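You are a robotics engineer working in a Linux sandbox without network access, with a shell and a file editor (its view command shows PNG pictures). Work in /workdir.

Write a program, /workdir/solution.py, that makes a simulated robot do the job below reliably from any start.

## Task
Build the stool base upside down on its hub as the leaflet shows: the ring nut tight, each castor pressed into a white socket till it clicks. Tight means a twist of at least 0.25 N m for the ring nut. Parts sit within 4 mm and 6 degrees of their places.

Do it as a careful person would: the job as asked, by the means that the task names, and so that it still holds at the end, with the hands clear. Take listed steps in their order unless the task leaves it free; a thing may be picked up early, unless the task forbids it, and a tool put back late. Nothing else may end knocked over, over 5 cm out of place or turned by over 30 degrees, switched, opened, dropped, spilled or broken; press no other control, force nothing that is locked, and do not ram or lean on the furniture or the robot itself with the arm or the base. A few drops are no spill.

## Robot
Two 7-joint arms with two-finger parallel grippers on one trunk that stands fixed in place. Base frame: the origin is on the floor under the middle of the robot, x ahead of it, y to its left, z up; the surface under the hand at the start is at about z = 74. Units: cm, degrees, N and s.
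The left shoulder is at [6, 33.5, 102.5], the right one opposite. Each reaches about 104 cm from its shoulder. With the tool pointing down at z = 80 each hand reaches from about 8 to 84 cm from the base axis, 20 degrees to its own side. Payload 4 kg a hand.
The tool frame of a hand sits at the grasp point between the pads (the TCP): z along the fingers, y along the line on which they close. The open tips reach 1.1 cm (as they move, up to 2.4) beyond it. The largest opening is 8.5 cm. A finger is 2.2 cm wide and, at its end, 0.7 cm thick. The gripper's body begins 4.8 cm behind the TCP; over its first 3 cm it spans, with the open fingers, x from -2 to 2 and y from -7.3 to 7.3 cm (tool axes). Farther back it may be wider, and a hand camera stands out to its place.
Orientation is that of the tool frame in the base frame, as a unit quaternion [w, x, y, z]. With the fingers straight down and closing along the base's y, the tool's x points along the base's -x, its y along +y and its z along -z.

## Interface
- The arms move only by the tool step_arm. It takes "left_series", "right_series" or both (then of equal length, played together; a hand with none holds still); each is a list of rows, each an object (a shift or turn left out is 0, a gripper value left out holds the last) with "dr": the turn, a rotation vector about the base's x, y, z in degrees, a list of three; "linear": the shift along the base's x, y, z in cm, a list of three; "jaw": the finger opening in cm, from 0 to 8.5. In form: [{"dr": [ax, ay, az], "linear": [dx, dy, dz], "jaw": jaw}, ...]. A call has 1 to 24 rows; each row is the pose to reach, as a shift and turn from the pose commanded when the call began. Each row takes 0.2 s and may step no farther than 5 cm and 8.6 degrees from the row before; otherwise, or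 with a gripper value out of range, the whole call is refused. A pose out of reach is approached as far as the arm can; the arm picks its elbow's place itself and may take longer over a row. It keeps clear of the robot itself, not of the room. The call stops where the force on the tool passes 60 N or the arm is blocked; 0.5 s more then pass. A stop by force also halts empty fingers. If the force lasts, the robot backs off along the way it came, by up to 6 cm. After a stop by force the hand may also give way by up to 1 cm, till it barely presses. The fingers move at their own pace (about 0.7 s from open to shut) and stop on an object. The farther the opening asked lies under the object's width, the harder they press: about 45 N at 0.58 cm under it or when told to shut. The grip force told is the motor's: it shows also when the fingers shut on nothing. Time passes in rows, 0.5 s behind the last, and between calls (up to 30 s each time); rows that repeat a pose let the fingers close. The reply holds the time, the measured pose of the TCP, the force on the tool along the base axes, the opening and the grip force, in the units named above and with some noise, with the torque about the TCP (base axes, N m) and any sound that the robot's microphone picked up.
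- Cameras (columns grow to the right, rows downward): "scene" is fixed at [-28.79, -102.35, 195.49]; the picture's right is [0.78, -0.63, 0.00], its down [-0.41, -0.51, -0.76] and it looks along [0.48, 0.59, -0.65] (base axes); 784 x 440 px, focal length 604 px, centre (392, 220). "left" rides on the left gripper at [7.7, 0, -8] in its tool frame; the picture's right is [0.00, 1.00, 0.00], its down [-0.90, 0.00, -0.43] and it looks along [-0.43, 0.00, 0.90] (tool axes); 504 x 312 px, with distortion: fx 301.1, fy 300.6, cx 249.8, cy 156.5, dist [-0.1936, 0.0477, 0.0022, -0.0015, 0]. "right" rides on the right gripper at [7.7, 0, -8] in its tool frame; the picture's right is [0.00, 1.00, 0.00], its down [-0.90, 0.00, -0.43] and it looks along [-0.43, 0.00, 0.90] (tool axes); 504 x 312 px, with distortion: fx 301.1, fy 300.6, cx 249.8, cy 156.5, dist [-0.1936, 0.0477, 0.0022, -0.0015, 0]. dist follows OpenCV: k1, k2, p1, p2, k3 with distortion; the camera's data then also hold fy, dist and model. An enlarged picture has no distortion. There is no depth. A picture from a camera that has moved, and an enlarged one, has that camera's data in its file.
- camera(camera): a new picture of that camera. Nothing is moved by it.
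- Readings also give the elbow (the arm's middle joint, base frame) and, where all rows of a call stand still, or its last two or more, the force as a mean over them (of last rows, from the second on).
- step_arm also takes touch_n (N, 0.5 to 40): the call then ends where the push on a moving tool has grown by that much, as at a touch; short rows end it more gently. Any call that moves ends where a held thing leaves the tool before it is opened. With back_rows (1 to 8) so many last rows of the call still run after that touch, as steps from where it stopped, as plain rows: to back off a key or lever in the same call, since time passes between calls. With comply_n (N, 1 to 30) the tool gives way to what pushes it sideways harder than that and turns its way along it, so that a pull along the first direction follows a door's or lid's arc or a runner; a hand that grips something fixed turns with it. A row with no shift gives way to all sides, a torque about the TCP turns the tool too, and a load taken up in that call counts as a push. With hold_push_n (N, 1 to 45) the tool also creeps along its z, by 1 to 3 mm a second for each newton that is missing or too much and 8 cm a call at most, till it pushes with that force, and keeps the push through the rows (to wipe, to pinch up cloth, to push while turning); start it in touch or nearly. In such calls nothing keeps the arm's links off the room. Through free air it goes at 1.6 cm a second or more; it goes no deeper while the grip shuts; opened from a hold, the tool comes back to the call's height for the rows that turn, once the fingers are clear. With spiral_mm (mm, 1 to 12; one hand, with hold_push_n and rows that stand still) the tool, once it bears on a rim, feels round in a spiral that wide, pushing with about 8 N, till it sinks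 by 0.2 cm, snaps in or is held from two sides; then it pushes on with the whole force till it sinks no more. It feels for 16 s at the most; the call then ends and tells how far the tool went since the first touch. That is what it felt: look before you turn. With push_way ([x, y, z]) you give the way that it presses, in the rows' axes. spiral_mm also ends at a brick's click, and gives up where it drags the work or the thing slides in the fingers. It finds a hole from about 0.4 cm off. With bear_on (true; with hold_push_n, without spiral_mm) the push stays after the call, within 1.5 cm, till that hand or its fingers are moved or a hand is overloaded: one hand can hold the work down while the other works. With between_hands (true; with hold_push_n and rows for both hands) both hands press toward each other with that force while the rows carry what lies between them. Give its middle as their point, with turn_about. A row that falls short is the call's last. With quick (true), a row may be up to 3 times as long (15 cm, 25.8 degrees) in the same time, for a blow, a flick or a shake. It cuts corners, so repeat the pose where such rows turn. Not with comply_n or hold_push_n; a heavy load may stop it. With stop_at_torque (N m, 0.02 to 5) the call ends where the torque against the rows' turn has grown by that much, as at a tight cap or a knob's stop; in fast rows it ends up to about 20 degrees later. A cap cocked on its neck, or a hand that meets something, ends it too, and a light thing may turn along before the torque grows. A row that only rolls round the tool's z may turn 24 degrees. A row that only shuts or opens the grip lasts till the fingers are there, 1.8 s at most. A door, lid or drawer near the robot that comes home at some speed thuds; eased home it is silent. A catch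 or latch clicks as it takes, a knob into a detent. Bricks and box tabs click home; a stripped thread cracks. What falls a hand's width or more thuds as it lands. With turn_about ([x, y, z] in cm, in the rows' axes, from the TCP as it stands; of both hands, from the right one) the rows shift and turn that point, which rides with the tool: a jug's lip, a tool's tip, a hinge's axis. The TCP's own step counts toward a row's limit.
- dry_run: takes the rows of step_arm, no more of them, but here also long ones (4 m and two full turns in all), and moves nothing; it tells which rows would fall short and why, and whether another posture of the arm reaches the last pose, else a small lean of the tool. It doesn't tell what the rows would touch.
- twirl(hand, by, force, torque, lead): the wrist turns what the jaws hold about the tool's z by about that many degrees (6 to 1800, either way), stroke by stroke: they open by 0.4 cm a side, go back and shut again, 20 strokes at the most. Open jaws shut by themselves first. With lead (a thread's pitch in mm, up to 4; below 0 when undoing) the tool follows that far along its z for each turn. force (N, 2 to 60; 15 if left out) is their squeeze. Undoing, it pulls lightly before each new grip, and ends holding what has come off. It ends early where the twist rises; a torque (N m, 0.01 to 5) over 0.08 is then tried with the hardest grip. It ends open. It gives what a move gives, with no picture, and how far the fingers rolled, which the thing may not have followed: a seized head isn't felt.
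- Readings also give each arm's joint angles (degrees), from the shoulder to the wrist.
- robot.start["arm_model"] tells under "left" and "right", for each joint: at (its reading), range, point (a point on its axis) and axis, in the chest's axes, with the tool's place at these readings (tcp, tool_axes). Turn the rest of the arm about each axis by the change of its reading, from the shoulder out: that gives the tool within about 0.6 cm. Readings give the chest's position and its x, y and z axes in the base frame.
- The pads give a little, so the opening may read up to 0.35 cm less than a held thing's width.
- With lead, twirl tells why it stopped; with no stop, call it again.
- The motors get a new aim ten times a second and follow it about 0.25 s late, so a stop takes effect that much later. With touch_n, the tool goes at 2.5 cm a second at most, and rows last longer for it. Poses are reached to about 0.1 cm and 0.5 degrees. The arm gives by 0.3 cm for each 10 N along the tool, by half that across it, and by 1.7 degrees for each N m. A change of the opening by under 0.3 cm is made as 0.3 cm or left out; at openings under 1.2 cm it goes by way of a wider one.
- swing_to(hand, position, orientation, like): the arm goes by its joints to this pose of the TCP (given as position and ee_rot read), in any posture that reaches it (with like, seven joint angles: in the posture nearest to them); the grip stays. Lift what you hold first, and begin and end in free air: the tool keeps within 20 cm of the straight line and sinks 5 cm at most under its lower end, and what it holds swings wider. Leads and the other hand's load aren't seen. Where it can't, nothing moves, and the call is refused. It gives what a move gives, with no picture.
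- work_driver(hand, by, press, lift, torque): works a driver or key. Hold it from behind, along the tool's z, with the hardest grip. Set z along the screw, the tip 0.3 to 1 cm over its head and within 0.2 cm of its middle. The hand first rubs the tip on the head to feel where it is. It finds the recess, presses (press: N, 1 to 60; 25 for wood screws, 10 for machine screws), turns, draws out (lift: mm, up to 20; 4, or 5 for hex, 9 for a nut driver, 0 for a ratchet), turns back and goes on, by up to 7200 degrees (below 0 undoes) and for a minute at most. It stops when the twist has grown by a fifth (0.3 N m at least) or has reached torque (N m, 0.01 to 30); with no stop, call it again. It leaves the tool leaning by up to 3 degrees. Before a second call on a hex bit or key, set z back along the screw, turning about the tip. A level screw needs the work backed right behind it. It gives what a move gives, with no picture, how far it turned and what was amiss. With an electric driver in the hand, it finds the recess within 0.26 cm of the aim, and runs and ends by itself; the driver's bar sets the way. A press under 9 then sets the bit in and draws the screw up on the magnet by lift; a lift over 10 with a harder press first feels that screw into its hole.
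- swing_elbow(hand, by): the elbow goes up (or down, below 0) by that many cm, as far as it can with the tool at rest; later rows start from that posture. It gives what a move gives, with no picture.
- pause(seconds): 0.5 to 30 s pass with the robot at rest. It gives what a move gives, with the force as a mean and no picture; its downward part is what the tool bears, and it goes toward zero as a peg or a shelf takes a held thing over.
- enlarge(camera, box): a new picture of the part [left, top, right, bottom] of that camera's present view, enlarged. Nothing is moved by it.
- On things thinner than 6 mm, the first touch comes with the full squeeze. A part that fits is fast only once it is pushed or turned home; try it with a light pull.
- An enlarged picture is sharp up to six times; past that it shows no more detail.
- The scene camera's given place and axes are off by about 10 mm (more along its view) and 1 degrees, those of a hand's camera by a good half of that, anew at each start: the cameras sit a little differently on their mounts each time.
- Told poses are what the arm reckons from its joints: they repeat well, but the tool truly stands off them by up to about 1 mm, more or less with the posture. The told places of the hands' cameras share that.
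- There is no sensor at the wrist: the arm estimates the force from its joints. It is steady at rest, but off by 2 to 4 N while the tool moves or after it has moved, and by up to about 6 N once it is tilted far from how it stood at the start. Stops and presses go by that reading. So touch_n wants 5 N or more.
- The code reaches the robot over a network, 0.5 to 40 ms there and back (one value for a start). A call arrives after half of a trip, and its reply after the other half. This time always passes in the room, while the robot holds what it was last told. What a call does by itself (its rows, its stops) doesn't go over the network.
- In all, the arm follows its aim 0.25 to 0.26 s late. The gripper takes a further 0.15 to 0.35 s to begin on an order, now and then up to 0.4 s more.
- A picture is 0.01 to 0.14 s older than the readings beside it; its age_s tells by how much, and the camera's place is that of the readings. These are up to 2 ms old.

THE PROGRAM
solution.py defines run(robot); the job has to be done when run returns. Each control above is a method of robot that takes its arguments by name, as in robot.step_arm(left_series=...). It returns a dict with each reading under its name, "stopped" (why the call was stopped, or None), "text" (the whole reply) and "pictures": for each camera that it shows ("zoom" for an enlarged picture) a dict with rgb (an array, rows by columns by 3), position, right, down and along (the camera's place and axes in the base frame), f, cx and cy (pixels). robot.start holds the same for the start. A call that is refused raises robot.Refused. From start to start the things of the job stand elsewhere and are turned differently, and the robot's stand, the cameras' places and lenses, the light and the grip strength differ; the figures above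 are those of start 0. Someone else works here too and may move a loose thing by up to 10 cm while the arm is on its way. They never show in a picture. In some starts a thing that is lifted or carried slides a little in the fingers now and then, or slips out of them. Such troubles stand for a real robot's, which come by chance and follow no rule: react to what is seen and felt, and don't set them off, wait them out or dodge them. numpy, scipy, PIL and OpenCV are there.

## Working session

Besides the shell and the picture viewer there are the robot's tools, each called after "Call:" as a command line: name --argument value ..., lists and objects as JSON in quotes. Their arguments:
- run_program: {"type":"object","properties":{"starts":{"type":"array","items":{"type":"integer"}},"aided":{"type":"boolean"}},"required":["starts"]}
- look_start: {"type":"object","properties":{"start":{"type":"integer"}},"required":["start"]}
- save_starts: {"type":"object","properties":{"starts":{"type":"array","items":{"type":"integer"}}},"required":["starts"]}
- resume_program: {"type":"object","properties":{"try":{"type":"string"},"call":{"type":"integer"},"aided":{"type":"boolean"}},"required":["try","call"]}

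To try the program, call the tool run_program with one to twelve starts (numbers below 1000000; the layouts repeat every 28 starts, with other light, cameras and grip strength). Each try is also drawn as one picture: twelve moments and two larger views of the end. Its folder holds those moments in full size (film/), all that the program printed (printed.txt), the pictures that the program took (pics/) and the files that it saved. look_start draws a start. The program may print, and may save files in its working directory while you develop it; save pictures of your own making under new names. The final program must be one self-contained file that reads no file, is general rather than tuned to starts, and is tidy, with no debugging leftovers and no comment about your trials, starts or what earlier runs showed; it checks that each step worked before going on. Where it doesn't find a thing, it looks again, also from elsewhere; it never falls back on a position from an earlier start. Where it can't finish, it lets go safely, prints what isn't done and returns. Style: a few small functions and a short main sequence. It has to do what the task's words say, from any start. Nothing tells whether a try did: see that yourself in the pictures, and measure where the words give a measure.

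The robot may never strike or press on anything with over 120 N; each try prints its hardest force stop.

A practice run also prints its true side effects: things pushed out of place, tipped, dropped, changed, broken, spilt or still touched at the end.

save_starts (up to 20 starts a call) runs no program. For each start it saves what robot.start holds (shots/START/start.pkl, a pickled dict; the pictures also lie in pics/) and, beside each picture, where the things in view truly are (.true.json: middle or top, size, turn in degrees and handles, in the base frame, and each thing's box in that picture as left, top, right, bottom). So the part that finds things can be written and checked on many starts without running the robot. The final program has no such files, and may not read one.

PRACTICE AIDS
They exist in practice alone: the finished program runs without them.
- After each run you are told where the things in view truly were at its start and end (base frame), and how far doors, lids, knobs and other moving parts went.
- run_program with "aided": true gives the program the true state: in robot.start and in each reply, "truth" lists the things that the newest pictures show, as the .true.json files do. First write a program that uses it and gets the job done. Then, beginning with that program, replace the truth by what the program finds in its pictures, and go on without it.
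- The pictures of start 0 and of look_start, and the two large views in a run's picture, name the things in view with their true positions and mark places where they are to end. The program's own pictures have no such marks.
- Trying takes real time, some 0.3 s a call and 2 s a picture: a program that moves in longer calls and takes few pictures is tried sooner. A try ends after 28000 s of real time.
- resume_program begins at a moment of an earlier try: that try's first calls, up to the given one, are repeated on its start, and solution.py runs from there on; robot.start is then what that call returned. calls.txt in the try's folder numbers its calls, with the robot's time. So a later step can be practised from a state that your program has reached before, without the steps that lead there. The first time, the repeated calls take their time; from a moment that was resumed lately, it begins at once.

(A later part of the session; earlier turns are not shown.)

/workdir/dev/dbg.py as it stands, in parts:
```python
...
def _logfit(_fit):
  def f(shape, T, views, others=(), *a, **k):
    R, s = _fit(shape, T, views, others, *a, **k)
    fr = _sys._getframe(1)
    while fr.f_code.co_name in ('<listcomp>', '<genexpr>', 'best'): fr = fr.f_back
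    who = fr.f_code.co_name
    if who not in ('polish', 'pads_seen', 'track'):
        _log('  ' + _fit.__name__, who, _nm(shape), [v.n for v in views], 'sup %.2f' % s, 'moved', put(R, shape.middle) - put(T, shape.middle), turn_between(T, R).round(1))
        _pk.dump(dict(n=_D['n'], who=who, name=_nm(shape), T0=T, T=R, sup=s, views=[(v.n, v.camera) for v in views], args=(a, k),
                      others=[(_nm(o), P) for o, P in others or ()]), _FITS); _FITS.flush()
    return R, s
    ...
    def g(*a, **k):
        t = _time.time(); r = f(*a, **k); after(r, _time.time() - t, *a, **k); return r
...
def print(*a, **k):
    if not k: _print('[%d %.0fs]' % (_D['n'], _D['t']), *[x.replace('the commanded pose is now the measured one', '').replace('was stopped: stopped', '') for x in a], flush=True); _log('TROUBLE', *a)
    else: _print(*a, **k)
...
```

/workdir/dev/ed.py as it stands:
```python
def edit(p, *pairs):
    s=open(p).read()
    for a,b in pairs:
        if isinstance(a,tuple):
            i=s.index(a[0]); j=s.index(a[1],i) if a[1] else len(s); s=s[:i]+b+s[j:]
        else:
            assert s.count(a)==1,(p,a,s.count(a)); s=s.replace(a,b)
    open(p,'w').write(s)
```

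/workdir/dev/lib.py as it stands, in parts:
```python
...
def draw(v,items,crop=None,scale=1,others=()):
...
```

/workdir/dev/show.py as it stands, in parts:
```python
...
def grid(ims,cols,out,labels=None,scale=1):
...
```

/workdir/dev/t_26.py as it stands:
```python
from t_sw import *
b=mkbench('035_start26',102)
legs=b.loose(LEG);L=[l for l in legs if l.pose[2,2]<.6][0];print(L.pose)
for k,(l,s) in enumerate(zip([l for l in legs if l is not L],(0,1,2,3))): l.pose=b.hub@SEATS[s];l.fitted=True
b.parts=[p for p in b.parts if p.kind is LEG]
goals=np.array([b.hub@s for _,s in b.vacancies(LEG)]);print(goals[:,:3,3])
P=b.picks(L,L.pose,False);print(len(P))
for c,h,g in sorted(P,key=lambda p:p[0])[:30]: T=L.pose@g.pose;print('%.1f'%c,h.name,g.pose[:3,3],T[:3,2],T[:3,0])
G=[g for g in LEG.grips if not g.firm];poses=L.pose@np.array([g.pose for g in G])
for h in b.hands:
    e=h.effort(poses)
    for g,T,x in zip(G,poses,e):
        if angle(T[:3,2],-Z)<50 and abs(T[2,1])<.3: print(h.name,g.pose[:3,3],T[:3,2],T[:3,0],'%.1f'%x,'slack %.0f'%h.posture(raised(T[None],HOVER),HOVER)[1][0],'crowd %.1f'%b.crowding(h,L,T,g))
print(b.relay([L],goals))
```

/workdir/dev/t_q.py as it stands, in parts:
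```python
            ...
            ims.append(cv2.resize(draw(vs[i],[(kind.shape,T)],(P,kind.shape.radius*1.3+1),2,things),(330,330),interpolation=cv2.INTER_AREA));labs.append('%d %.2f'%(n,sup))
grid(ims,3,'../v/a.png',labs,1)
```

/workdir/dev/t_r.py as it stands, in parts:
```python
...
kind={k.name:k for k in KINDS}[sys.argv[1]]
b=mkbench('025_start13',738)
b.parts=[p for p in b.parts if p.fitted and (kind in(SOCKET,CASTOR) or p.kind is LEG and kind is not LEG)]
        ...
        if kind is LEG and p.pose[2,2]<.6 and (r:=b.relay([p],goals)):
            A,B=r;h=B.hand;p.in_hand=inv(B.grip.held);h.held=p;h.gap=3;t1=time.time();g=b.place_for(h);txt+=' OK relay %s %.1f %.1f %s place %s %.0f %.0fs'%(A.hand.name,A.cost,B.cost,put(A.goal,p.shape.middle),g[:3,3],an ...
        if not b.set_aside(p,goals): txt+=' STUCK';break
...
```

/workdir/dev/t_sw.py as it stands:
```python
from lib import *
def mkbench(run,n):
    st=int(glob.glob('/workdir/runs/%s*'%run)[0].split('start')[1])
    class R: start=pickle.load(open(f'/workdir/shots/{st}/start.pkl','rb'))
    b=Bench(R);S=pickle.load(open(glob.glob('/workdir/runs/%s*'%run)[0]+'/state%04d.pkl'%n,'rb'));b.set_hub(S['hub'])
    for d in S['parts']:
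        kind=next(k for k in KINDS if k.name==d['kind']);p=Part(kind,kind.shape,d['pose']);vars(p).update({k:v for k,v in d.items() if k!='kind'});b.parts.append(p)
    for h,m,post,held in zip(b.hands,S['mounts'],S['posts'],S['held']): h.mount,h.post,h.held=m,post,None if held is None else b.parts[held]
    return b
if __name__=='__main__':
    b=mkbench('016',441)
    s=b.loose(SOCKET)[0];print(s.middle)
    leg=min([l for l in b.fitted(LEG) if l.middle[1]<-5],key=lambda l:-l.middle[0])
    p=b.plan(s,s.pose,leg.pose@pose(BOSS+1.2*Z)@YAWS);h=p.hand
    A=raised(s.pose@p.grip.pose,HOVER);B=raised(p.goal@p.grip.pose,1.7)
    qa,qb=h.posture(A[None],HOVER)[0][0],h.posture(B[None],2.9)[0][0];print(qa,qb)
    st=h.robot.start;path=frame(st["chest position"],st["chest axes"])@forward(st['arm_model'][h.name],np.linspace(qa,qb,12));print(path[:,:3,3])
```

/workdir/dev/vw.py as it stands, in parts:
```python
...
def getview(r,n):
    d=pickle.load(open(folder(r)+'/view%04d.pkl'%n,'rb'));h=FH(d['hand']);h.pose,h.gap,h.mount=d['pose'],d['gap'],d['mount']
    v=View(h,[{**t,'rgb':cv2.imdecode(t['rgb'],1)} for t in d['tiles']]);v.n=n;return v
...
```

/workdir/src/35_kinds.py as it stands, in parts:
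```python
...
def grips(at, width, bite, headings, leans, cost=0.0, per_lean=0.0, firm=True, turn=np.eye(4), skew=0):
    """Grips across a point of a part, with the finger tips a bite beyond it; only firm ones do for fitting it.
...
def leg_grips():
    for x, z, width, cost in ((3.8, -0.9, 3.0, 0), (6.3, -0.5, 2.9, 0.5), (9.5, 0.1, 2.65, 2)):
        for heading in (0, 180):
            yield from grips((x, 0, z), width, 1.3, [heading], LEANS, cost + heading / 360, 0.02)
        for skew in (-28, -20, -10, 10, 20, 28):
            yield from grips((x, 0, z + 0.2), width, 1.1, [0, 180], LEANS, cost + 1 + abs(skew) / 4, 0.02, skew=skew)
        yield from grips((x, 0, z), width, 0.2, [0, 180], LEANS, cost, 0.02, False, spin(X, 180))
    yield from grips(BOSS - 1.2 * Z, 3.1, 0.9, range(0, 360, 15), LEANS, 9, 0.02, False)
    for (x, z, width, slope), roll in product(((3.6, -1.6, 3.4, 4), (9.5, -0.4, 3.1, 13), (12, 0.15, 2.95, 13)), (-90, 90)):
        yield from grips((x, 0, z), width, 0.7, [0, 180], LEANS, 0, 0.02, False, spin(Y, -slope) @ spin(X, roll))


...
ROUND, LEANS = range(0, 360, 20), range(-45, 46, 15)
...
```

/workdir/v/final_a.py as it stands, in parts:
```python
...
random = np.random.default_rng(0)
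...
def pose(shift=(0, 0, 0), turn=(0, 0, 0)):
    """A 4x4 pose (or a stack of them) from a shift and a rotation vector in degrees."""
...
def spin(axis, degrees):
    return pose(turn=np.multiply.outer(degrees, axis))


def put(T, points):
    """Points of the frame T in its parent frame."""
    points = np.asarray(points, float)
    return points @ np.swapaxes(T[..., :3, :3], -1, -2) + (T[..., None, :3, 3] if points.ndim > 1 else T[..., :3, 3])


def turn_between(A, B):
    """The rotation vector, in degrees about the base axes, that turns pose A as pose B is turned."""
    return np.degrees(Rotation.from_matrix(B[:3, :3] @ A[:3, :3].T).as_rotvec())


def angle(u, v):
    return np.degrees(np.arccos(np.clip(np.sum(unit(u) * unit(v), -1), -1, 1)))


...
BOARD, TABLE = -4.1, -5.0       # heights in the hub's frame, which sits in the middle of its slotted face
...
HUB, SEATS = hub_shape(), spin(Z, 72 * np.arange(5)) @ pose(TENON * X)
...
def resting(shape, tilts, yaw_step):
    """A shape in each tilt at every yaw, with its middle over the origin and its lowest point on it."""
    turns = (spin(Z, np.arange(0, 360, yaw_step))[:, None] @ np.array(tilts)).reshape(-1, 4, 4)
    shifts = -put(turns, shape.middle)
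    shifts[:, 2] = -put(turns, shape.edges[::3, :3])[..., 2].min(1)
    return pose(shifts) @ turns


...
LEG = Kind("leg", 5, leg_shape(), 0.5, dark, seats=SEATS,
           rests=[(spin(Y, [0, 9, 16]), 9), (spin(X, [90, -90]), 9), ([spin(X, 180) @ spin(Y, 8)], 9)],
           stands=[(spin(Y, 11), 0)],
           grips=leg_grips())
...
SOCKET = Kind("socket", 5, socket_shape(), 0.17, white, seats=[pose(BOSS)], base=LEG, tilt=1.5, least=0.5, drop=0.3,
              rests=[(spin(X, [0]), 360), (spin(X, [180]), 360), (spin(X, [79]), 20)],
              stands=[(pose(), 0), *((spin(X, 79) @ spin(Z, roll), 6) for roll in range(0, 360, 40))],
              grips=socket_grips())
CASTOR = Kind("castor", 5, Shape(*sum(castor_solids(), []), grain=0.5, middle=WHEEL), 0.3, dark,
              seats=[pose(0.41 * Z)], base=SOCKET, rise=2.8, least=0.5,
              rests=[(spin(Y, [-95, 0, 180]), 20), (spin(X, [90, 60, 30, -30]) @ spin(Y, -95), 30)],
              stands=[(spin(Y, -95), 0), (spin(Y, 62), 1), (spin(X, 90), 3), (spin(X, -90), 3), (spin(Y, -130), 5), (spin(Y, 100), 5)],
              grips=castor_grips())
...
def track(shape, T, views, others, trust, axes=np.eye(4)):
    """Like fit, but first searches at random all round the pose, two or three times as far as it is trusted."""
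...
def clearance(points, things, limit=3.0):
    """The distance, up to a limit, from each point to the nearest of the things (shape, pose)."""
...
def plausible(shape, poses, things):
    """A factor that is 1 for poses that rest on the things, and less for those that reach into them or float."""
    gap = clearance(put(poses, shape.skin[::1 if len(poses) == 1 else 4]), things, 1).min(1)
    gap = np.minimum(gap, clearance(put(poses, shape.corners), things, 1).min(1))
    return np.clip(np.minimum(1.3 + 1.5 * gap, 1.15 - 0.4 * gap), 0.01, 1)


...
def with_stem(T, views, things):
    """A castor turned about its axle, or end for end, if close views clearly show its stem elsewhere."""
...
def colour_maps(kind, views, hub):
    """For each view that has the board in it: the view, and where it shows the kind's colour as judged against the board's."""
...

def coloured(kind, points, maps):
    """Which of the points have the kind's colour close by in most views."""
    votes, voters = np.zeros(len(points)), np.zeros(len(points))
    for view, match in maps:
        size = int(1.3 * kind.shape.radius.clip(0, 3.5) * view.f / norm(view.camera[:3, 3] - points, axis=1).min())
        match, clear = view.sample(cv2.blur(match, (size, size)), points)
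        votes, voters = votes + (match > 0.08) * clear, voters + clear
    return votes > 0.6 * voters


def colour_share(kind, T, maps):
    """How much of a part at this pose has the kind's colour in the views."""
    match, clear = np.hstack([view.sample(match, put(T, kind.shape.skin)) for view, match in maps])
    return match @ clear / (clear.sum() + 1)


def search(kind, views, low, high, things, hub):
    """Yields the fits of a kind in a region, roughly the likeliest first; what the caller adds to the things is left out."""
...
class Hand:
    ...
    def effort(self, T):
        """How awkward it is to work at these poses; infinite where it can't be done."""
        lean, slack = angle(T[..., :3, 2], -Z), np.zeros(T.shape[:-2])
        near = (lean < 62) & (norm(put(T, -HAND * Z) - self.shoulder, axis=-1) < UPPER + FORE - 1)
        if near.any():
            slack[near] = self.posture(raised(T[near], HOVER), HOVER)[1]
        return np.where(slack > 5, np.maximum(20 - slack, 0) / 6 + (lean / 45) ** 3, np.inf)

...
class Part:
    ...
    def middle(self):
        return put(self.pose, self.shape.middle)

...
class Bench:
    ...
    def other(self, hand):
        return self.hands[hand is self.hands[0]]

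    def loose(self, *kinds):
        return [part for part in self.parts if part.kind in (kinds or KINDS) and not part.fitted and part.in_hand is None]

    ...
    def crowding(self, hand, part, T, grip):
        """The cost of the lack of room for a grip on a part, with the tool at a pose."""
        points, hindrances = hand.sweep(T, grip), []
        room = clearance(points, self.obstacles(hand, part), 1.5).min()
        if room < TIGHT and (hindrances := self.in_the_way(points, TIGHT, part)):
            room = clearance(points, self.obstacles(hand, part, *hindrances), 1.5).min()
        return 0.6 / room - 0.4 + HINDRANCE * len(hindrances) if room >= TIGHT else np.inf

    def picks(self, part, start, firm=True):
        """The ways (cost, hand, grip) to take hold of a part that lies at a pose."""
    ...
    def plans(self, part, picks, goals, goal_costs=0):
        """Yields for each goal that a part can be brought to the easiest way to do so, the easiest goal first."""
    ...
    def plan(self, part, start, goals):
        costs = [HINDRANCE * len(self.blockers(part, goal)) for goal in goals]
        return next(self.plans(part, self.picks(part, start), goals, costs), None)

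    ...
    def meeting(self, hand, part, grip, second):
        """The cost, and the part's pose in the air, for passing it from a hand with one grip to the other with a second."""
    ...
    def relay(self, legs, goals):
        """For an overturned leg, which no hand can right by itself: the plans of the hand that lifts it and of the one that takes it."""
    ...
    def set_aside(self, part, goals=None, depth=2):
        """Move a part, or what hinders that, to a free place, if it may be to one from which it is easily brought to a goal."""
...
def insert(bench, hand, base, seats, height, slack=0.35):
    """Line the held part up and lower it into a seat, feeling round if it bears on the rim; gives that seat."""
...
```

View /workdir/v/a.png

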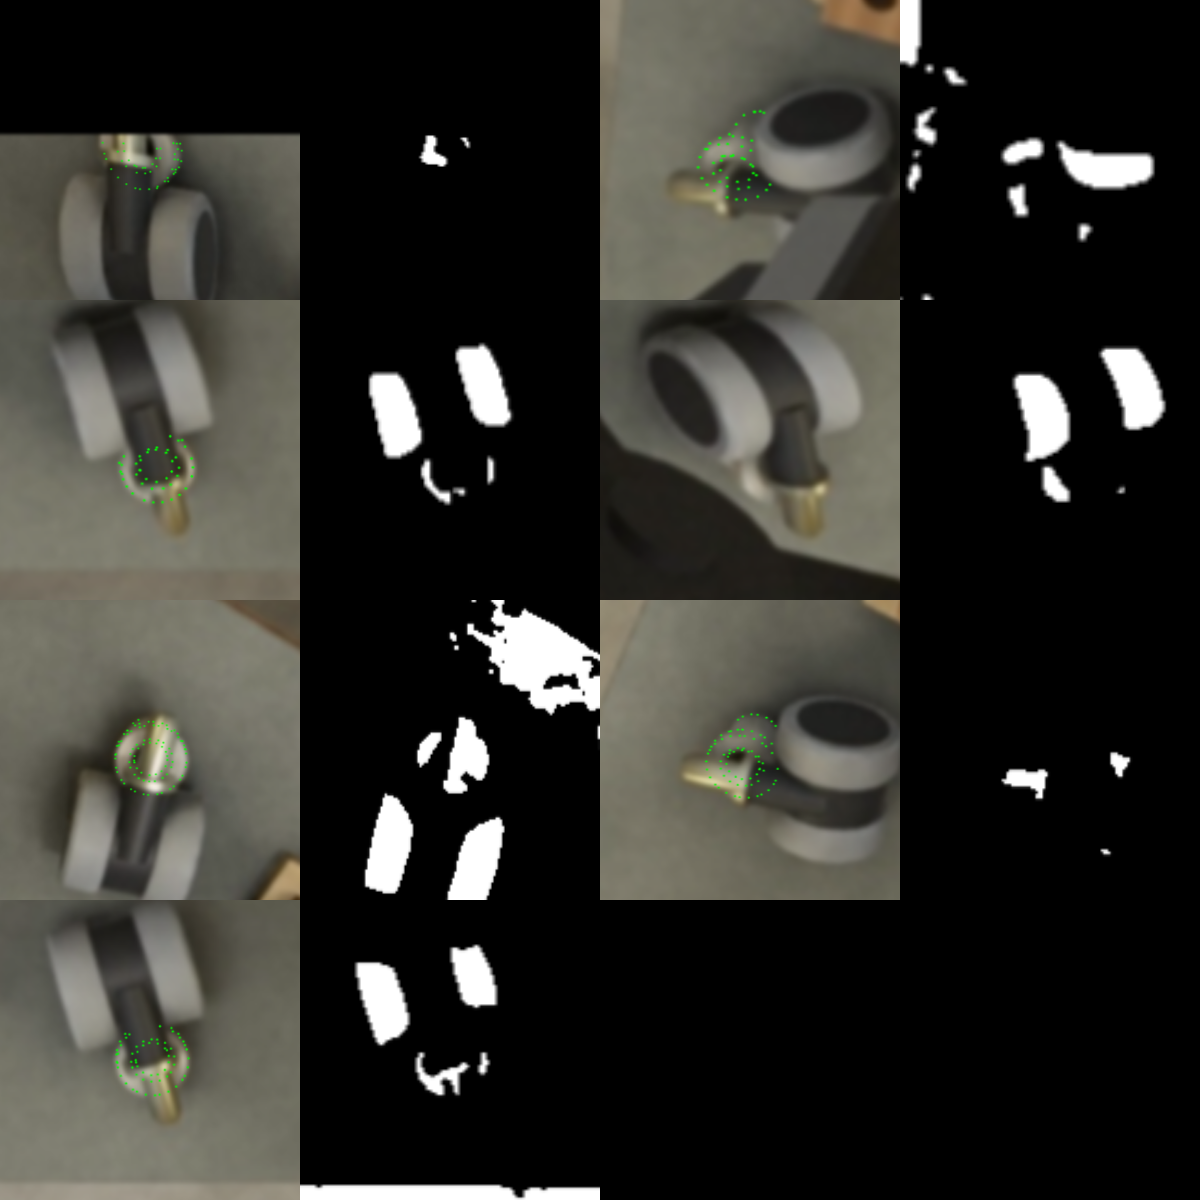

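```bash
cd /workdir/dev; sed -i "s|shots/{st}/start.pkl|shots/{st if st<36 else st%28}/start.pkl|" t_sw.py; cat > t_23.py <<'E'
from t_sw import *
from vw import getview
ims=[]
for run,n in (('035_start23',117),('035_start51',118)):
    ns=sorted(int(f[-8:-4]) for f in glob.glob(f'../runs/{run}/view*.pkl'))
    for name,vs in (('survey',ns[7:11]),('round',ns[-3:])):
        b=mkbench(run,n)
        T0=pose((47.1,-39.4,b.hub[2,3]+TABLE+1.99))
        views=[getview(run,k) for k in vs]
        for p in b.loose(CASTOR):
            t=time.time();T=with_stem(p.pose,views,b.things(p));print(p.middle,int(angle(p.pose[:3,2],Z)),'->',int(angle(T[:3,2],Z)),turn_between(p.pose,T).round(),'%.1fs'%(time.time()-t));old=p.pose;p.pose=T
            if p.middle[0]<51 and p.middle[1]<-35:
                for v in views[-3:]: ims.append(cv2.resize(draw(v,[(CASTOR.shape,old,(255,0,0)),(CASTOR.shape,T)],(p.middle,6),3),(300,300)))
        things=b.things()
        maps=list(colour_maps(SOCKET,views,b.hub))
        T,s=track(SOCKET.shape,T0,views,things,SOCKET.trust)
        m=put(T,SOCKET.shape.middle)
        print(run,name,vs,len(maps),'fit',m,'sup %.2f'%s,'plaus',plausible(SOCKET.shape,T[None],things),'coloured',coloured(SOCKET,m[None],maps),'share %.2f'%colour_share(SOCKET,T,maps),'clear',clearance(m[None],things))
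        for T1,s1 in islice(search(SOCKET,views,m-(19,19,1.3),m+(19,19,6),things,b.hub),10): 
            if s1>.1: print('   ',put(T1,SOCKET.shape.middle),'%.2f'%s1,int(angle(T1[:3,2],Z)))
grid(ims,4,'../v/a.png',['']*len(ims),1)
E
python3 t_23.py
```

```text
[ 80.56 -36.86  76.19] 93 -> 97 [-3. -1.  0.] 3.3s
[ 54.15 -16.81  77.2 ] 89 -> 89 [0. 0. 0.] 2.0s
[ 64.56 -22.54  76.99] 96 -> 96 [0. 0. 0.] 1.3s
[ 49.87 -38.46  76.12] 101 -> 87 [172.  51. -14.] 2.4s
[67.82 -0.39 76.84] 102 -> 102 [0. 0. 0.] 1.7s
035_start23 survey [51, 57, 63, 69] 4 fit [ 47.02 -39.27  75.39] sup 0.70 plaus [1.] coloured [ True] share 0.17 clear [1.06]
    [ 64.48 -37.8   77.62] 0.34 67
    [ 64.6  -21.9   79.45] 0.13 6
    [ 64.45 -37.91  77.37] 0.34 69
[ 80.56 -36.86  76.19] 93 -> 93 [0. 0. 0.] 2.5s
[ 54.15 -16.81  77.2 ] 89 -> 89 [0. 0. 0.] 1.4s
[ 64.56 -22.54  76.99] 96 -> 96 [0. 0. 0.] 1.3s
[ 49.87 -38.46  76.12] 101 -> 86 [172.  51. -13.] 1.3s
[67.82 -0.39 76.84] 102 -> 167 [-28.  86.  -3.] 1.1s
035_start23 round [105, 111, 117] 3 fit [ 47.07 -39.3   75.35] sup 0.84 plaus [1.] coloured [ True] share 0.25 clear [1.07]
    [ 66.   -39.94  75.05] 0.11 175
    [ 46.96 -20.52  74.99] 0.15 98
    [ 40.98 -20.54  74.28] 0.52 89
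    [ 64.37 -25.81  76.21] 0.25 30
    [ 64.1  -38.41  78.13] 0.33 88
[ 64.43 -22.48  76.88] 96 -> 96 [0. 0. 0.] 2.6s
[ 80.56 -36.76  75.99] 95 -> 95 [0. 0. 0.] 2.0s
[67.69 -0.31 76.88] 98 -> 96 [ 1. -2. -0.] 1.7s
[ 49.77 -38.5   75.97] 97 -> 87 [-171.  -54.    8.] 2.3s
[ 53.99 -16.81  77.08] 90 -> 90 [0. 0. 0.] 2.0s
035_start51 survey [52, 58, 64, 70] 4 fit [ 47.   -39.32  75.23] sup 0.72 plaus [1.] coloured [False] share 0.11 clear [1.06]
    [ 64.45 -37.95  77.29] 0.30 61
    [ 64.32 -38.47  77.36] 0.30 83
    [ 63.14 -21.93  79.28] 0.19 8
    [ 63.17 -21.72  79.15] 0.16 10
    [ 64.36 -38.85  77.07] 0.33 88
    [ 64.35 -40.28  75.39] 0.14 19
    [ 63.15 -22.05  79.33] 0.21 9
[ 64.43 -22.48  76.88] 96 -> 96 [0. 0. 0.] 2.3s
[ 80.56 -36.76  75.99] 95 -> 95 [0. 0. 0.] 1.6s
[67.69 -0.31 76.88] 98 -> 95 [ 1. -3. -0.] 1.1s
[ 49.77 -38.5   75.97] 97 -> 87 [-171.  -53.    8.] 1.3s
[ 53.99 -16.81  77.08] 90 -> 90 [0. 0. 0.] 1.4s
035_start51 round [106, 112, 118] 3 fit [ 46.96 -39.3   75.24] sup 0.84 plaus [1.] coloured [False] share 0.14 clear [1.05]
    [ 64.05 -38.57  77.47] 0.33 80
    [ 64.46 -38.35  77.13] 0.37 172
    [ 64.   -38.17  77.59] 0.39 81
    [ 63.98 -38.24  77.51] 0.36 75
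```

View /workdir/v/a.png

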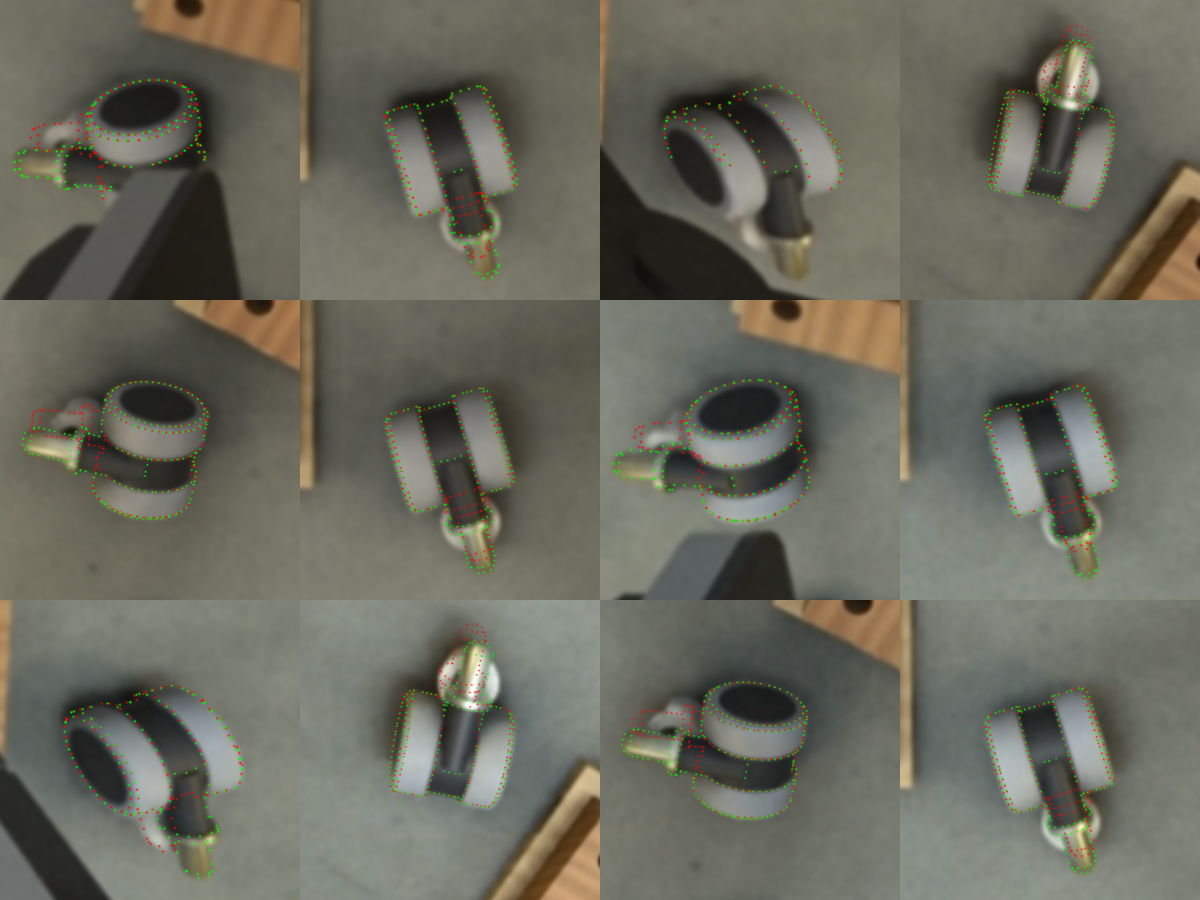

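```bash
cd /workdir; cp -r src src_031; python3 - <<'E'
import sys; sys.path.insert(0,'dev')
from ed import edit
edit('src/35_kinds.py', ('''        yield from grips((x, 0, z), width, 0.7, [0, 180], LEANS, 0, 0.02, False, spin(Y, -slope) @ spin(X, roll))
''','''        for skew, bite in ((0, 0.7), (-10, 0.7), (10, 0.7), (-18, 0.55), (18, 0.55), (-26, 0.4), (26, 0.4)):
            yield from grips((x, 0, z), width, bite, [0, 180], LEANS, abs(skew) / 3, 0.02, False, spin(Y, -slope) @ spin(X, roll), skew)
'''))
E
cd dev; python3 t_26.py 2>&1 | grep -v "^right\|inf slack" | head -70
```

```text
[[-0.18  0.    0.98 82.51]
 [ 0.98  0.01  0.18 28.48]
 [-0.    1.   -0.01 76.42]
 [ 0.    0.    0.    1.  ]]
[[68.46 -0.99 79.06]]
19
5.6 left [ 3.6   1.6  -1.88] [ 0.17  0.03 -0.99] [-0.11  0.99  0.01]
5.6 left [ 9.5   1.63 -0.69] [ 0.17  0.03 -0.99] [-0.04 -1.   -0.03]
5.6 left [ 3.6   1.6  -1.88] [ 0.17  0.03 -0.99] [ 0.11 -0.99 -0.01]
5.6 left [ 9.5   1.63 -0.69] [ 0.17  0.03 -0.99] [0.04 1.   0.03]
7.0 left [ 9.92  1.59 -0.58] [ 0.15 -0.23 -0.96] [ 0.08  0.97 -0.22]
7.2 left [ 4.02  1.55 -1.84] [ 0.19 -0.23 -0.95] [ 0.07 -0.97  0.25]
7.2 left [ 4.02  1.55 -1.84] [ 0.19 -0.23 -0.95] [-0.07  0.97 -0.25]
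7.6 left [ 9.08  1.56 -0.77] [ 0.17  0.28 -0.94] [ 0.   -0.96 -0.29]
7.6 left [ 9.08  1.56 -0.77] [ 0.17  0.28 -0.94] [-0.    0.96  0.29]
7.8 left [ 9.92  1.59 -0.58] [ 0.15 -0.23 -0.96] [-0.08 -0.97  0.22]
8.3 left [ 3.18  1.54 -1.9 ] [ 0.13  0.28 -0.95] [-0.15  0.95  0.26]
8.3 left [ 3.18  1.54 -1.9 ] [ 0.13  0.28 -0.95] [ 0.15 -0.95 -0.26]
9.2 left [ 3.6   1.69 -2.15] [ 0.3   0.05 -0.95] [ 0.12 -0.99 -0.02]
9.2 left [ 3.6   1.69 -2.15] [ 0.3   0.05 -0.95] [-0.12  0.99  0.02]
9.6 left [ 9.5   1.71 -0.96] [ 0.3   0.05 -0.95] [-0.03 -1.   -0.06]
9.6 left [ 9.5   1.71 -0.96] [ 0.3   0.05 -0.95] [0.03 1.   0.06]
10.4 left [ 9.95  1.69 -0.84] [ 0.28 -0.21 -0.94] [ 0.11  0.98 -0.18]
11.7 left [ 4.41  1.39 -1.79] [ 0.2  -0.47 -0.86] [-0.02  0.87 -0.49]
13.1 left [ 9.95  1.69 -0.84] [ 0.28 -0.21 -0.94] [-0.11 -0.98  0.18]
left [ 4.74  1.14 -1.72] [ 0.2  -0.68 -0.7 ] [-0.04 -0.72  0.69] 2.7 slack 10 crowd inf
left [ 4.41  1.39 -1.79] [ 0.2  -0.47 -0.86] [ 0.02 -0.87  0.49] 1.2 slack 15 crowd inf
left [ 4.02  1.55 -1.84] [ 0.19 -0.23 -0.95] [ 0.07 -0.97  0.25] 0.9 slack 15 crowd 2.4
left [ 3.6   1.6  -1.88] [ 0.17  0.03 -0.99] [ 0.11 -0.99 -0.01] 0.8 slack 15 crowd 1.2
left [ 3.18  1.54 -1.9 ] [ 0.13  0.28 -0.95] [ 0.15 -0.95 -0.26] 1.9 slack 9 crowd 2.5
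left [ 3.18  1.54 -1.9 ] [ 0.13  0.28 -0.95] [-0.15  0.95  0.26] 1.9 slack 9 crowd 2.5
left [ 3.6   1.6  -1.88] [ 0.17  0.03 -0.99] [-0.11  0.99  0.01] 0.8 slack 15 crowd 1.2
left [ 4.02  1.55 -1.84] [ 0.19 -0.23 -0.95] [-0.07  0.97 -0.25] 0.9 slack 15 crowd 2.5
left [ 4.41  1.39 -1.79] [ 0.2  -0.47 -0.86] [-0.02  0.87 -0.49] 1.2 slack 15 crowd 6.4
left [ 9.92  1.59 -0.58] [ 0.15 -0.23 -0.96] [-0.08 -0.97  0.22] 1.7 slack 10 crowd 2.2
left [ 9.5   1.63 -0.69] [ 0.17  0.03 -0.99] [-0.04 -1.   -0.03] 0.8 slack 15 crowd 1.2
left [ 9.08  1.56 -0.77] [ 0.17  0.28 -0.94] [ 0.   -0.96 -0.29] 0.9 slack 15 crowd 2.8
left [ 8.69  1.38 -0.83] [ 0.16  0.52 -0.84] [ 0.05 -0.85 -0.52] 1.2 slack 15 crowd inf
left [ 8.36  1.11 -0.86] [ 0.15  0.72 -0.67] [ 0.09 -0.69 -0.72] 3.5 slack 6 crowd inf
left [ 8.36  1.11 -0.86] [ 0.15  0.72 -0.67] [-0.09  0.69  0.72] 3.5 slack 6 crowd inf
left [ 8.69  1.38 -0.83] [ 0.16  0.52 -0.84] [-0.05  0.85  0.52] 1.2 slack 15 crowd inf
left [ 9.08  1.56 -0.77] [ 0.17  0.28 -0.94] [-0.    0.96  0.29] 0.9 slack 15 crowd 2.8
left [ 9.5   1.63 -0.69] [ 0.17  0.03 -0.99] [0.04 1.   0.03] 0.8 slack 15 crowd 1.2
left [ 9.92  1.59 -0.58] [ 0.15 -0.23 -0.96] [ 0.08  0.97 -0.22] 1.7 slack 10 crowd 1.4
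left [10.38  1.55 -0.69] [ 0.24 -0.45 -0.86] [-0.18 -0.89  0.42] 1.2 slack 15 crowd inf
left [ 9.95  1.69 -0.84] [ 0.28 -0.21 -0.94] [-0.11 -0.98  0.18] 0.1 slack 23 crowd 6.0
left [ 9.5   1.71 -0.96] [ 0.3   0.05 -0.95] [-0.03 -1.   -0.06] 0.1 slack 28 crowd 2.8
left [ 9.05  1.62 -1.04] [ 0.3   0.31 -0.9 ] [ 0.05 -0.95 -0.31] 0.2 slack 27 crowd inf
left [ 8.62  1.42 -1.08] [ 0.28  0.54 -0.79] [ 0.12 -0.84 -0.53] 0.6 slack 21 crowd inf
left [ 8.62  1.42 -1.08] [ 0.28  0.54 -0.79] [-0.12  0.84  0.53] 0.6 slack 21 crowd inf
left [ 9.05  1.62 -1.04] [ 0.3   0.31 -0.9 ] [-0.05  0.95  0.31] 0.2 slack 27 crowd inf
left [ 9.5   1.71 -0.96] [ 0.3   0.05 -0.95] [0.03 1.   0.06] 0.1 slack 28 crowd 2.8
left [ 9.95  1.69 -0.84] [ 0.28 -0.21 -0.94] [ 0.11  0.98 -0.18] 0.1 slack 23 crowd 3.3
left [10.38  1.55 -0.69] [ 0.24 -0.45 -0.86] [ 0.18  0.89 -0.42] 1.2 slack 15 crowd inf
left [12.42  1.6  -0.03] [ 0.15 -0.23 -0.96] [-0.08 -0.97  0.22] 2.2 slack 7 crowd inf
left [12.    1.64 -0.14] [ 0.17  0.03 -0.99] [-0.04 -1.   -0.03] 0.8 slack 15 crowd inf
left [11.58  1.57 -0.22] [ 0.17  0.28 -0.94] [ 0.   -0.96 -0.29] 0.9 slack 15 crowd inf
left [11.19  1.39 -0.29] [ 0.16  0.52 -0.84] [ 0.05 -0.85 -0.52] 1.2 slack 15 crowd inf
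left [10.85  1.11 -0.32] [ 0.15  0.72 -0.67] [ 0.09 -0.69 -0.72] 3.3 slack 8 crowd inf
left [10.85  1.11 -0.32] [ 0.15  0.72 -0.67] [-0.09  0.69  0.72] 3.3 slack 8 crowd inf
left [11.19  1.39 -0.29] [ 0.16  0.52 -0.84] [-0.05  0.85  0.52] 1.2 slack 15 crowd inf
left [11.58  1.57 -0.22] [ 0.17  0.28 -0.94] [-0.    0.96  0.29] 0.9 slack 15 crowd inf
left [12.    1.64 -0.14] [ 0.17  0.03 -0.99] [0.04 1.   0.03] 0.8 slack 15 crowd inf
left [12.42  1.6  -0.03] [ 0.15 -0.23 -0.96] [ 0.08  0.97 -0.22] 2.2 slack 7 crowd inf
left [12.88  1.56 -0.14] [ 0.24 -0.45 -0.86] [-0.18 -0.89  0.42] 1.2 slack 15 crowd inf
left [12.46  1.7  -0.29] [ 0.28 -0.21 -0.94] [-0.11 -0.98  0.18] 0.1 slack 20 crowd inf
left [12.    1.73 -0.41] [ 0.3   0.05 -0.95] [-0.03 -1.   -0.06] 0.1 slack 28 crowd inf
left [11.54  1.64 -0.49] [ 0.3   0.31 -0.9 ] [ 0.05 -0.95 -0.31] 0.2 slack 27 crowd inf
left [11.12  1.43 -0.53] [ 0.28  0.54 -0.79] [ 0.12 -0.84 -0.53] 0.6 slack 22 crowd inf
left [11.12  1.43 -0.53] [ 0.28  0.54 -0.79] [-0.12  0.84  0.53] 0.6 slack 22 crowd inf
```

```bash
cd /workdir/dev; nproc; python3 t_26.py 2>&1 | tail -42 | grep -A12 "^(Plan" | cut -c1-200 | head -20; cat > t_l.py <<'E'
"""Monte Carlo for legs: is there a way on from any resting pose? args: seed n xlo xhi"""
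from t_sw import *
rng=np.random.default_rng(int(sys.argv[1]));xlo,xhi=map(float,sys.argv[3:5])
bs=[mkbench('035_start21',101),mkbench('035_start26',102),mkbench('025_start13',738)]
for b in bs: b.parts=[]
for n in range(int(sys.argv[2])):
    b=bs[rng.integers(3)];order=rng.permutation(5);b.parts=[]
    for s in order[:4]: q=Part(LEG,LEG.shape,b.hub@SEATS[s]);q.fitted=True;b.parts.append(q)
    while True:
        xy=rng.uniform((xlo,-25),(xhi,42))
        R=[spin(Y,11),spin(X,90),spin(X,-90),spin(X,180)@spin(Y,8)]
        j=rng.integers(len(R));yaw=rng.uniform(0,360);T=b.hub@pose((*xy,BOARD))@spin(Z,yaw)@resting(LEG.shape,[R[j]],360)[0]
        if clearance(put(T,LEG.shape.skin),b.things()+b.bounds).min()>-0.1: break
    p=Part(LEG,LEG.shape,T);b.parts.append(p);txt='';t0=time.time();goals=b.hub@SEATS[order[4:]];at=p.middle
    b.grab=lambda plan:True
    def pd(hand,goal): p.pose=goal
    b.put_down=pd
    for k in range(4):
        if b.plan(p,p.pose,goals): txt+=' OK';break
        if p.pose[2,2]<.6 and (r:=b.relay([p],goals)): txt+=' OK relay %s %.1f %.1f'%(r[0].hand.name,r[0].cost,r[1].cost);break
        if not b.set_aside(p,goals): txt+=' STUCK picks %d'%len(b.picks(p,p.pose,False));break
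        txt+=' ->%d'%angle(p.pose[:3,2],Z)
    print(j,xy.round(),at[:2].round(),'yaw %.0f'%yaw,'seat',order[4],txt,'%.0fs'%(time.time()-t0),flush=True)
E
(timeout 500 python3 t_l.py 1 120 6 18 > /tmp/l1.txt 2>&1 &  timeout 500 python3 t_l.py 2 120 -22 6 > /tmp/l2.txt 2>&1; wait); for f in /tmp/l1.txt /tmp/l2.txt; do wc -l $f; for j in 0 1 2 3; do echo -n "$j: $(grep -c "^$j.*OK" $f)/$(grep -c "^$j" $f)  "; done; echo; grep -v OK $f | sort; done
```

```text
2
(Plan(cost=np.float64(5.617506517378619), hand=<lib.Hand object at 0x7f7e53e18830>, part=<lib.Part object at 0x7f7e5619b240>, grip=Grip(pose=array([[ 1.  , -0.07,  0.  ,  3.6 ],
       [ 0.01,  0.17, -0.98,  1.6 ],
       [ 0.07,  0.98,  0.17, -1.88],
       [ 0.  ,  0.  ,  0.  ,  1.  ]]), held=array([[ 1.  , -0.07,  0.  ,  3.6 ],
       [-0.  , -0.  , -1.  ,  1.62],
       [ 0.07,  1.  , -0.  , -1.6 ],
       [ 0.  ,  0.  ,  0.  ,  1.  ]]), width=3.4, opening=5.1000000000000005, cost=3.3333333333333335, firm=False), goal=array([[ 0.94,  0.24, -0.24, 43.64],
       [-0.34,  0.66, -0.66,  2.69],
       [-0.  ,  0.71,  0.71, 96.33],
       [ 0.  ,  0.  ,  0.  ,  1.  ]])), Plan(cost=np.float64(7.183361637884156), hand=<lib.Hand object at 0x7f7e53e11950>, part=<lib.Part object at 0x7f7e5619b240>, grip=Grip(pose=array([[-1.  ,  0.  
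       [ 0.  ,  1.  ,  0.  ,  0.  ],
       [ 0.  ,  0.  , -1.  ,  1.19],
       [ 0.  ,  0.  ,  0.  ,  1.  ]]), held=array([[-1.  ,  0.  ,  0.  ,  9.5 ],
120 /tmp/l1.txt
0: 30/30  1: 28/28  2: 27/30  3: 23/32  
2 [14. 12.] [82. 24.] yaw 167 seat 4  ->86 ->90 ->90 ->90 18s
2 [15. 23.] [83. 35.] yaw 260 seat 4  ->90 ->90 ->90 ->90 14s
2 [17. -9.] [85. -7.] yaw 99 seat 1  STUCK picks 0 1s
3 [ 14. -15.] [ 81. -13.] yaw 272 seat 0  STUCK picks 0 0s
3 [ 17. -19.] [ 85. -18.] yaw 259 seat 3  STUCK picks 0 0s
3 [ 17. -25.] [ 85. -23.] yaw 259 seat 0  STUCK picks 0 0s
3 [11. 28.] [78. 40.] yaw 218 seat 4  ->150 ->165 ->165 ->165 3s
3 [15. 39.] [83. 51.] yaw 291 seat 1  STUCK picks 0 0s
3 [16. 27.] [83. 29.] yaw 106 seat 2  STUCK picks 0 0s
3 [17. 19.] [84. 21.] yaw 88 seat 0  STUCK picks 0 0s
3 [17. 38.] [84. 50.] yaw 212 seat 2  ->135 ->165 ->165 ->180 3s
3 [18. 18.] [85. 20.] yaw 100 seat 2  STUCK picks 0 0s
120 /tmp/l2.txt
0: 36/36  1: 29/29  2: 19/21  3: 31/34  
2 [-0. 21.] [67. 33.] yaw 241 seat 4  ->90 ->90 ->90 ->90 16s
2 [-16.  34.] [52. 46.] yaw 323 seat 2  ->90 ->90 ->90 ->90 15s
3 [-17.  25.] [50. 37.] yaw 297 seat 0  ->180 ->180 ->180 ->180 8s
3 [-17.  30.] [51. 42.] yaw 107 seat 1  ->180 ->180 ->180 ->180 7s
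3 [-4. 26.] [63. 38.] yaw 114 seat 0  ->180 ->180 ->180 ->180 7s
```

```bash
cd /workdir/dev; cat > t_l2.py <<'E'
from t_sw import *
for run,n,xy,yaw,j,seat in (('035_start21',101,(0,21),241,2,4),('035_start21',101,(-17,25),297,3,0)):
    b=mkbench(run,n);b.parts=[]
    for s in range(5):
        if s!=seat: q=Part(LEG,LEG.shape,b.hub@SEATS[s]);q.fitted=True;b.parts.append(q)
    R=[spin(Y,11),spin(X,90),spin(X,-90),spin(X,180)@spin(Y,8)]
    p=Part(LEG,LEG.shape,b.hub@pose((*xy,BOARD))@spin(Z,yaw)@resting(LEG.shape,[R[j]],360)[0]);b.parts.append(p);goals=b.hub@SEATS[[seat]]
    b.grab=lambda plan:True
    def pd(hand,goal): p.pose=goal
    b.put_down=pd
    for k in range(2):
        print('AT',p.middle,p.pose[:3,0],p.pose[:3,2])
        P=sorted(b.picks(p,p.pose,False),key=lambda p:p[0]);print(len(P),{h.name:sum(x[1] is h for x in P) for h in b.hands})
        for cost,hand,grip in P[:30:3]:
            seconds=[(b.meeting(hand,p,grip,s)[0],b.other(hand),s) for s in LEG.grips if s.firm and s.cost<3]
            ok=[s for s in seconds if s[0]<np.inf];plan=next(b.plans(p,seconds,goals),None)
            print('  %.1f'%cost,hand.name,grip.held[:3,3],grip.held[:3,2],len(ok),[(round(s[0],1),s[2].held[0,0].round(1)) for s in ok[:4]],plan and plan.cost)
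        b.set_aside(p,goals)
    for h in b.hands: print(h.name,[(g.held[0,3].round(1),g.held[0,0].round(1),g.held[0,2].round(1)) for g in LEG.grips if g.firm and g.cost<3 and h.effort(goals@g.held)[0]<np.inf and b.crowding(h,p,goals[0]@g.held,g)<25])
E
python3 t_l2.py | sed 's/np.float64//g'
```

```text
AT [67.43 33.   76.47] [-0.48 -0.88  0.  ] [ 0.88 -0.48  0.  ]
66 {'left': 63, 'right': 3}
  0.3 left [ 3.6  -1.62 -1.6 ] [ 0.  1. -0.] 6 [((6.9), (-0.7)), ((6.6), (-0.9)), ((6.3), (-1.0)), ((6.0), (-1.0))] None
  0.8 left [ 4.02 -1.57 -1.57] [-0.26  0.97 -0.02] 4 [((5.6), (-0.7)), ((5.6), (-0.9)), ((5.7), (-1.0)), ((6.2), (1.0))] None
  2.8 left [ 8.69 -1.43 -0.59] [0.49 0.87 0.11] 0 [] None
  4.4 left [ 3.6  -1.62 -1.6 ] [ 0.  1. -0.] 6 [((6.9), (-0.7)), ((6.6), (-0.9)), ((6.3), (-1.0)), ((6.0), (-1.0))] None
  4.5 left [12.   -1.67  0.15] [ 0.  1. -0.] 14 [((4.0), (-1.0)), ((4.3), (-1.0)), ((4.6), (-0.9)), ((4.9), (-0.7))] None
  4.9 left [ 9.5  -1.65 -0.4 ] [ 0.  1. -0.] 6 [((4.3), (-1.0)), ((4.6), (-0.9)), ((4.9), (-0.7)), ((5.4), (0.7))] None
  5.2 left [12.42 -1.61  0.25] [-0.25  0.97 -0.06] 16 [((3.4), (-1.0)), ((3.6), (-1.0)), ((4.4), (-1.0)), ((5.2), (-0.9))] None
  5.2 left [ 9.92 -1.6  -0.3 ] [-0.25  0.97 -0.06] 10 [((3.6), (-1.0)), ((4.4), (-1.0)), ((5.2), (-0.9)), ((6.0), (-0.7))] None
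  5.5 left [11.58 -1.61  0.05] [0.25 0.97 0.06] 10 [((4.2), (-1.0)), ((4.0), (-0.9)), ((3.9), (-0.7)), ((4.4), (0.7))] None
  5.6 left [ 4.02 -1.57 -1.57] [-0.26  0.97 -0.02] 4 [((5.6), (-0.7)), ((5.6), (-0.9)), ((5.7), (-1.0)), ((6.2), (1.0))] None
AT [58.43 32.99 76.47] [-1.    0.07  0.  ] [-0.07 -1.    0.  ]
77 {'left': 70, 'right': 7}
  0.3 left [12.   -1.67  0.15] [ 0.  1. -0.] 14 [((4.0), (-1.0)), ((4.3), (-1.0)), ((4.6), (-0.9)), ((4.9), (-0.7))] None
  0.3 left [ 9.5  -1.65 -0.4 ] [ 0.  1. -0.] 6 [((4.3), (-1.0)), ((4.6), (-0.9)), ((4.9), (-0.7)), ((5.4), (0.7))] None
  0.8 left [12.42 -1.61  0.25] [-0.25  0.97 -0.06] 17 [((3.4), (-1.0)), ((3.6), (-1.0)), ((4.4), (-1.0)), ((5.2), (-0.9))] None
  0.8 left [ 4.02 -1.57 -1.57] [-0.26  0.97 -0.02] 4 [((5.6), (-0.7)), ((5.6), (-0.9)), ((5.7), (-1.0)), ((6.2), (1.0))] None
  0.8 left [ 9.08 -1.6  -0.5 ] [0.25 0.97 0.06] 4 [((4.0), (-0.9)), ((3.9), (-0.7)), ((4.4), (0.7)), ((4.5), (0.9))] None
  1.6 left [11.58 -1.61  0.05] [0.25 0.97 0.06] 10 [((4.2), (-1.0)), ((4.0), (-0.9)), ((3.9), (-0.7)), ((4.4), (0.7))] None
  1.6 left [10.31 -1.43 -0.21] [-0.49  0.87 -0.11] 14 [((3.2), (-1.0)), ((4.4), (-1.0)), ((5.8), (-0.9)), ((7.3), (-0.7))] None
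  2.1 left [ 3.18 -1.57 -1.63] [0.26 0.97 0.02] 8 [((8.6), (-0.7)), ((7.8), (-0.9)), ((7.0), (-1.0)), ((6.1), (-1.0))] None
  3.3 right [13.15 -1.18  0.42] [-0.69  0.71 -0.16] 16 [((2.2), (-1.0)), ((2.9), (-1.0)), ((4.5), (-1.0)), ((6.4), (-0.9))] 4.297710559375585
  3.6 left [ 4.74 -1.15 -1.52] [-0.71  0.71 -0.05] 0 [] None
left [((3.8), (-1.0), (0.0)), ((3.5), (-1.0), (0.3)), ((3.3), (-0.9), (0.5)), ((3.5), (1.0), (0.3)), ((3.8), (1.0), (0.0)), ((6.3), (-1.0), (0.0)), ((6.0), (-1.0), (0.3)), ((5.8), (-0.9), (0.5)), ((5.8), (0.9), (0.5)), ((6.0), (1.0), (0.3)), ((6.3), (1.0), (0.0)), ((9.2), (-1.0), (0.3)), ((9.0), (-0.9), (0.5)), ((9.2), (1.0), (0.3))]
right []
AT [50.43 36.99 77.  ] [ 0.45 -0.88  0.14] [ 0.06 -0.12 -0.99]
42 {'left': 42, 'right': 0}
  0.0 left [ 3.8  -0.   -3.06] [0. 0. 1.] 0 [] None
  0.3 left [ 4.36 -0.   -2.99] [-0.26  0.    0.97] 0 [] None
  0.5 left [ 6.3  -0.   -2.67] [0. 0. 1.] 0 [] None
  0.8 left [ 4.88 -0.   -2.77] [-0.5   0.    0.87] 1 [((9.3), (-0.7))] None
  1.0 left [ 5.74 -0.   -2.6 ] [0.26 0.   0.97] 0 [] None
  1.3 left [ 7.39 -0.   -2.38] [-0.5   0.    0.87] 0 [] None
  1.6 left [ 5.33  0.   -2.43] [-0.71 -0.    0.71] 2 [((6.9), (-0.7)), ((9.0), (-0.9))] None
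  1.9 left [ 5.21 -0.   -2.38] [0.5  0.   0.87] 0 [] None
  2.1 left [ 7.83 -0.   -2.03] [-0.71  0.    0.71] 0 [] None
  2.4 left [10.07 -0.   -2.02] [-0.26  0.    0.97] 0 [] None
AT [58.43 32.99 77.82] [0. 1. 0.] [-0.  0. -1.]
42 {'left': 37, 'right': 5}
  -0.0 left [ 3.8  -0.   -3.06] [0. 0. 1.] 0 [] None
  0.3 left [ 4.36 -0.   -2.99] [-0.26  0.    0.97] 0 [] None
  0.5 left [ 6.3  -0.   -2.67] [0. 0. 1.] 0 [] None
  0.8 left [ 5.74 -0.   -2.6 ] [0.26 0.   0.97] 0 [] None
  0.9 left [ 4.88 -0.   -2.77] [-0.5   0.    0.87] 1 [((9.3), (-0.7))] None
  1.4 left [ 7.39 -0.   -2.38] [-0.5   0.    0.87] 0 [] None
  1.9 left [ 5.33  0.   -2.43] [-0.71 -0.    0.71] 2 [((6.9), (-0.7)), ((9.0), (-0.9))] None
  2.0 left [ 9.5  -0.   -2.09] [0. 0. 1.] 0 [] None
  2.3 left [ 8.93 -0.   -2.02] [0.26 0.   0.97] 0 [] None
  2.4 left [ 7.83 -0.   -2.03] [-0.71  0.    0.71] 0 [] None
left [((3.5), (-1.0), (0.3)), ((3.3), (-0.9), (0.5)), ((3.5), (1.0), (0.3)), ((6.0), (-1.0), (0.3)), ((5.8), (-0.9), (0.5)), ((5.8), (0.9), (0.5)), ((6.0), (1.0), (0.3)), ((9.2), (-1.0), (0.3)), ((9.0), (-0.9), (0.5)), ((9.2), (1.0), (0.3))]
right [((3.3), (-0.9), (0.5)), ((5.8), (-0.9), (0.5)), ((5.8), (0.9), (0.5))]
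```

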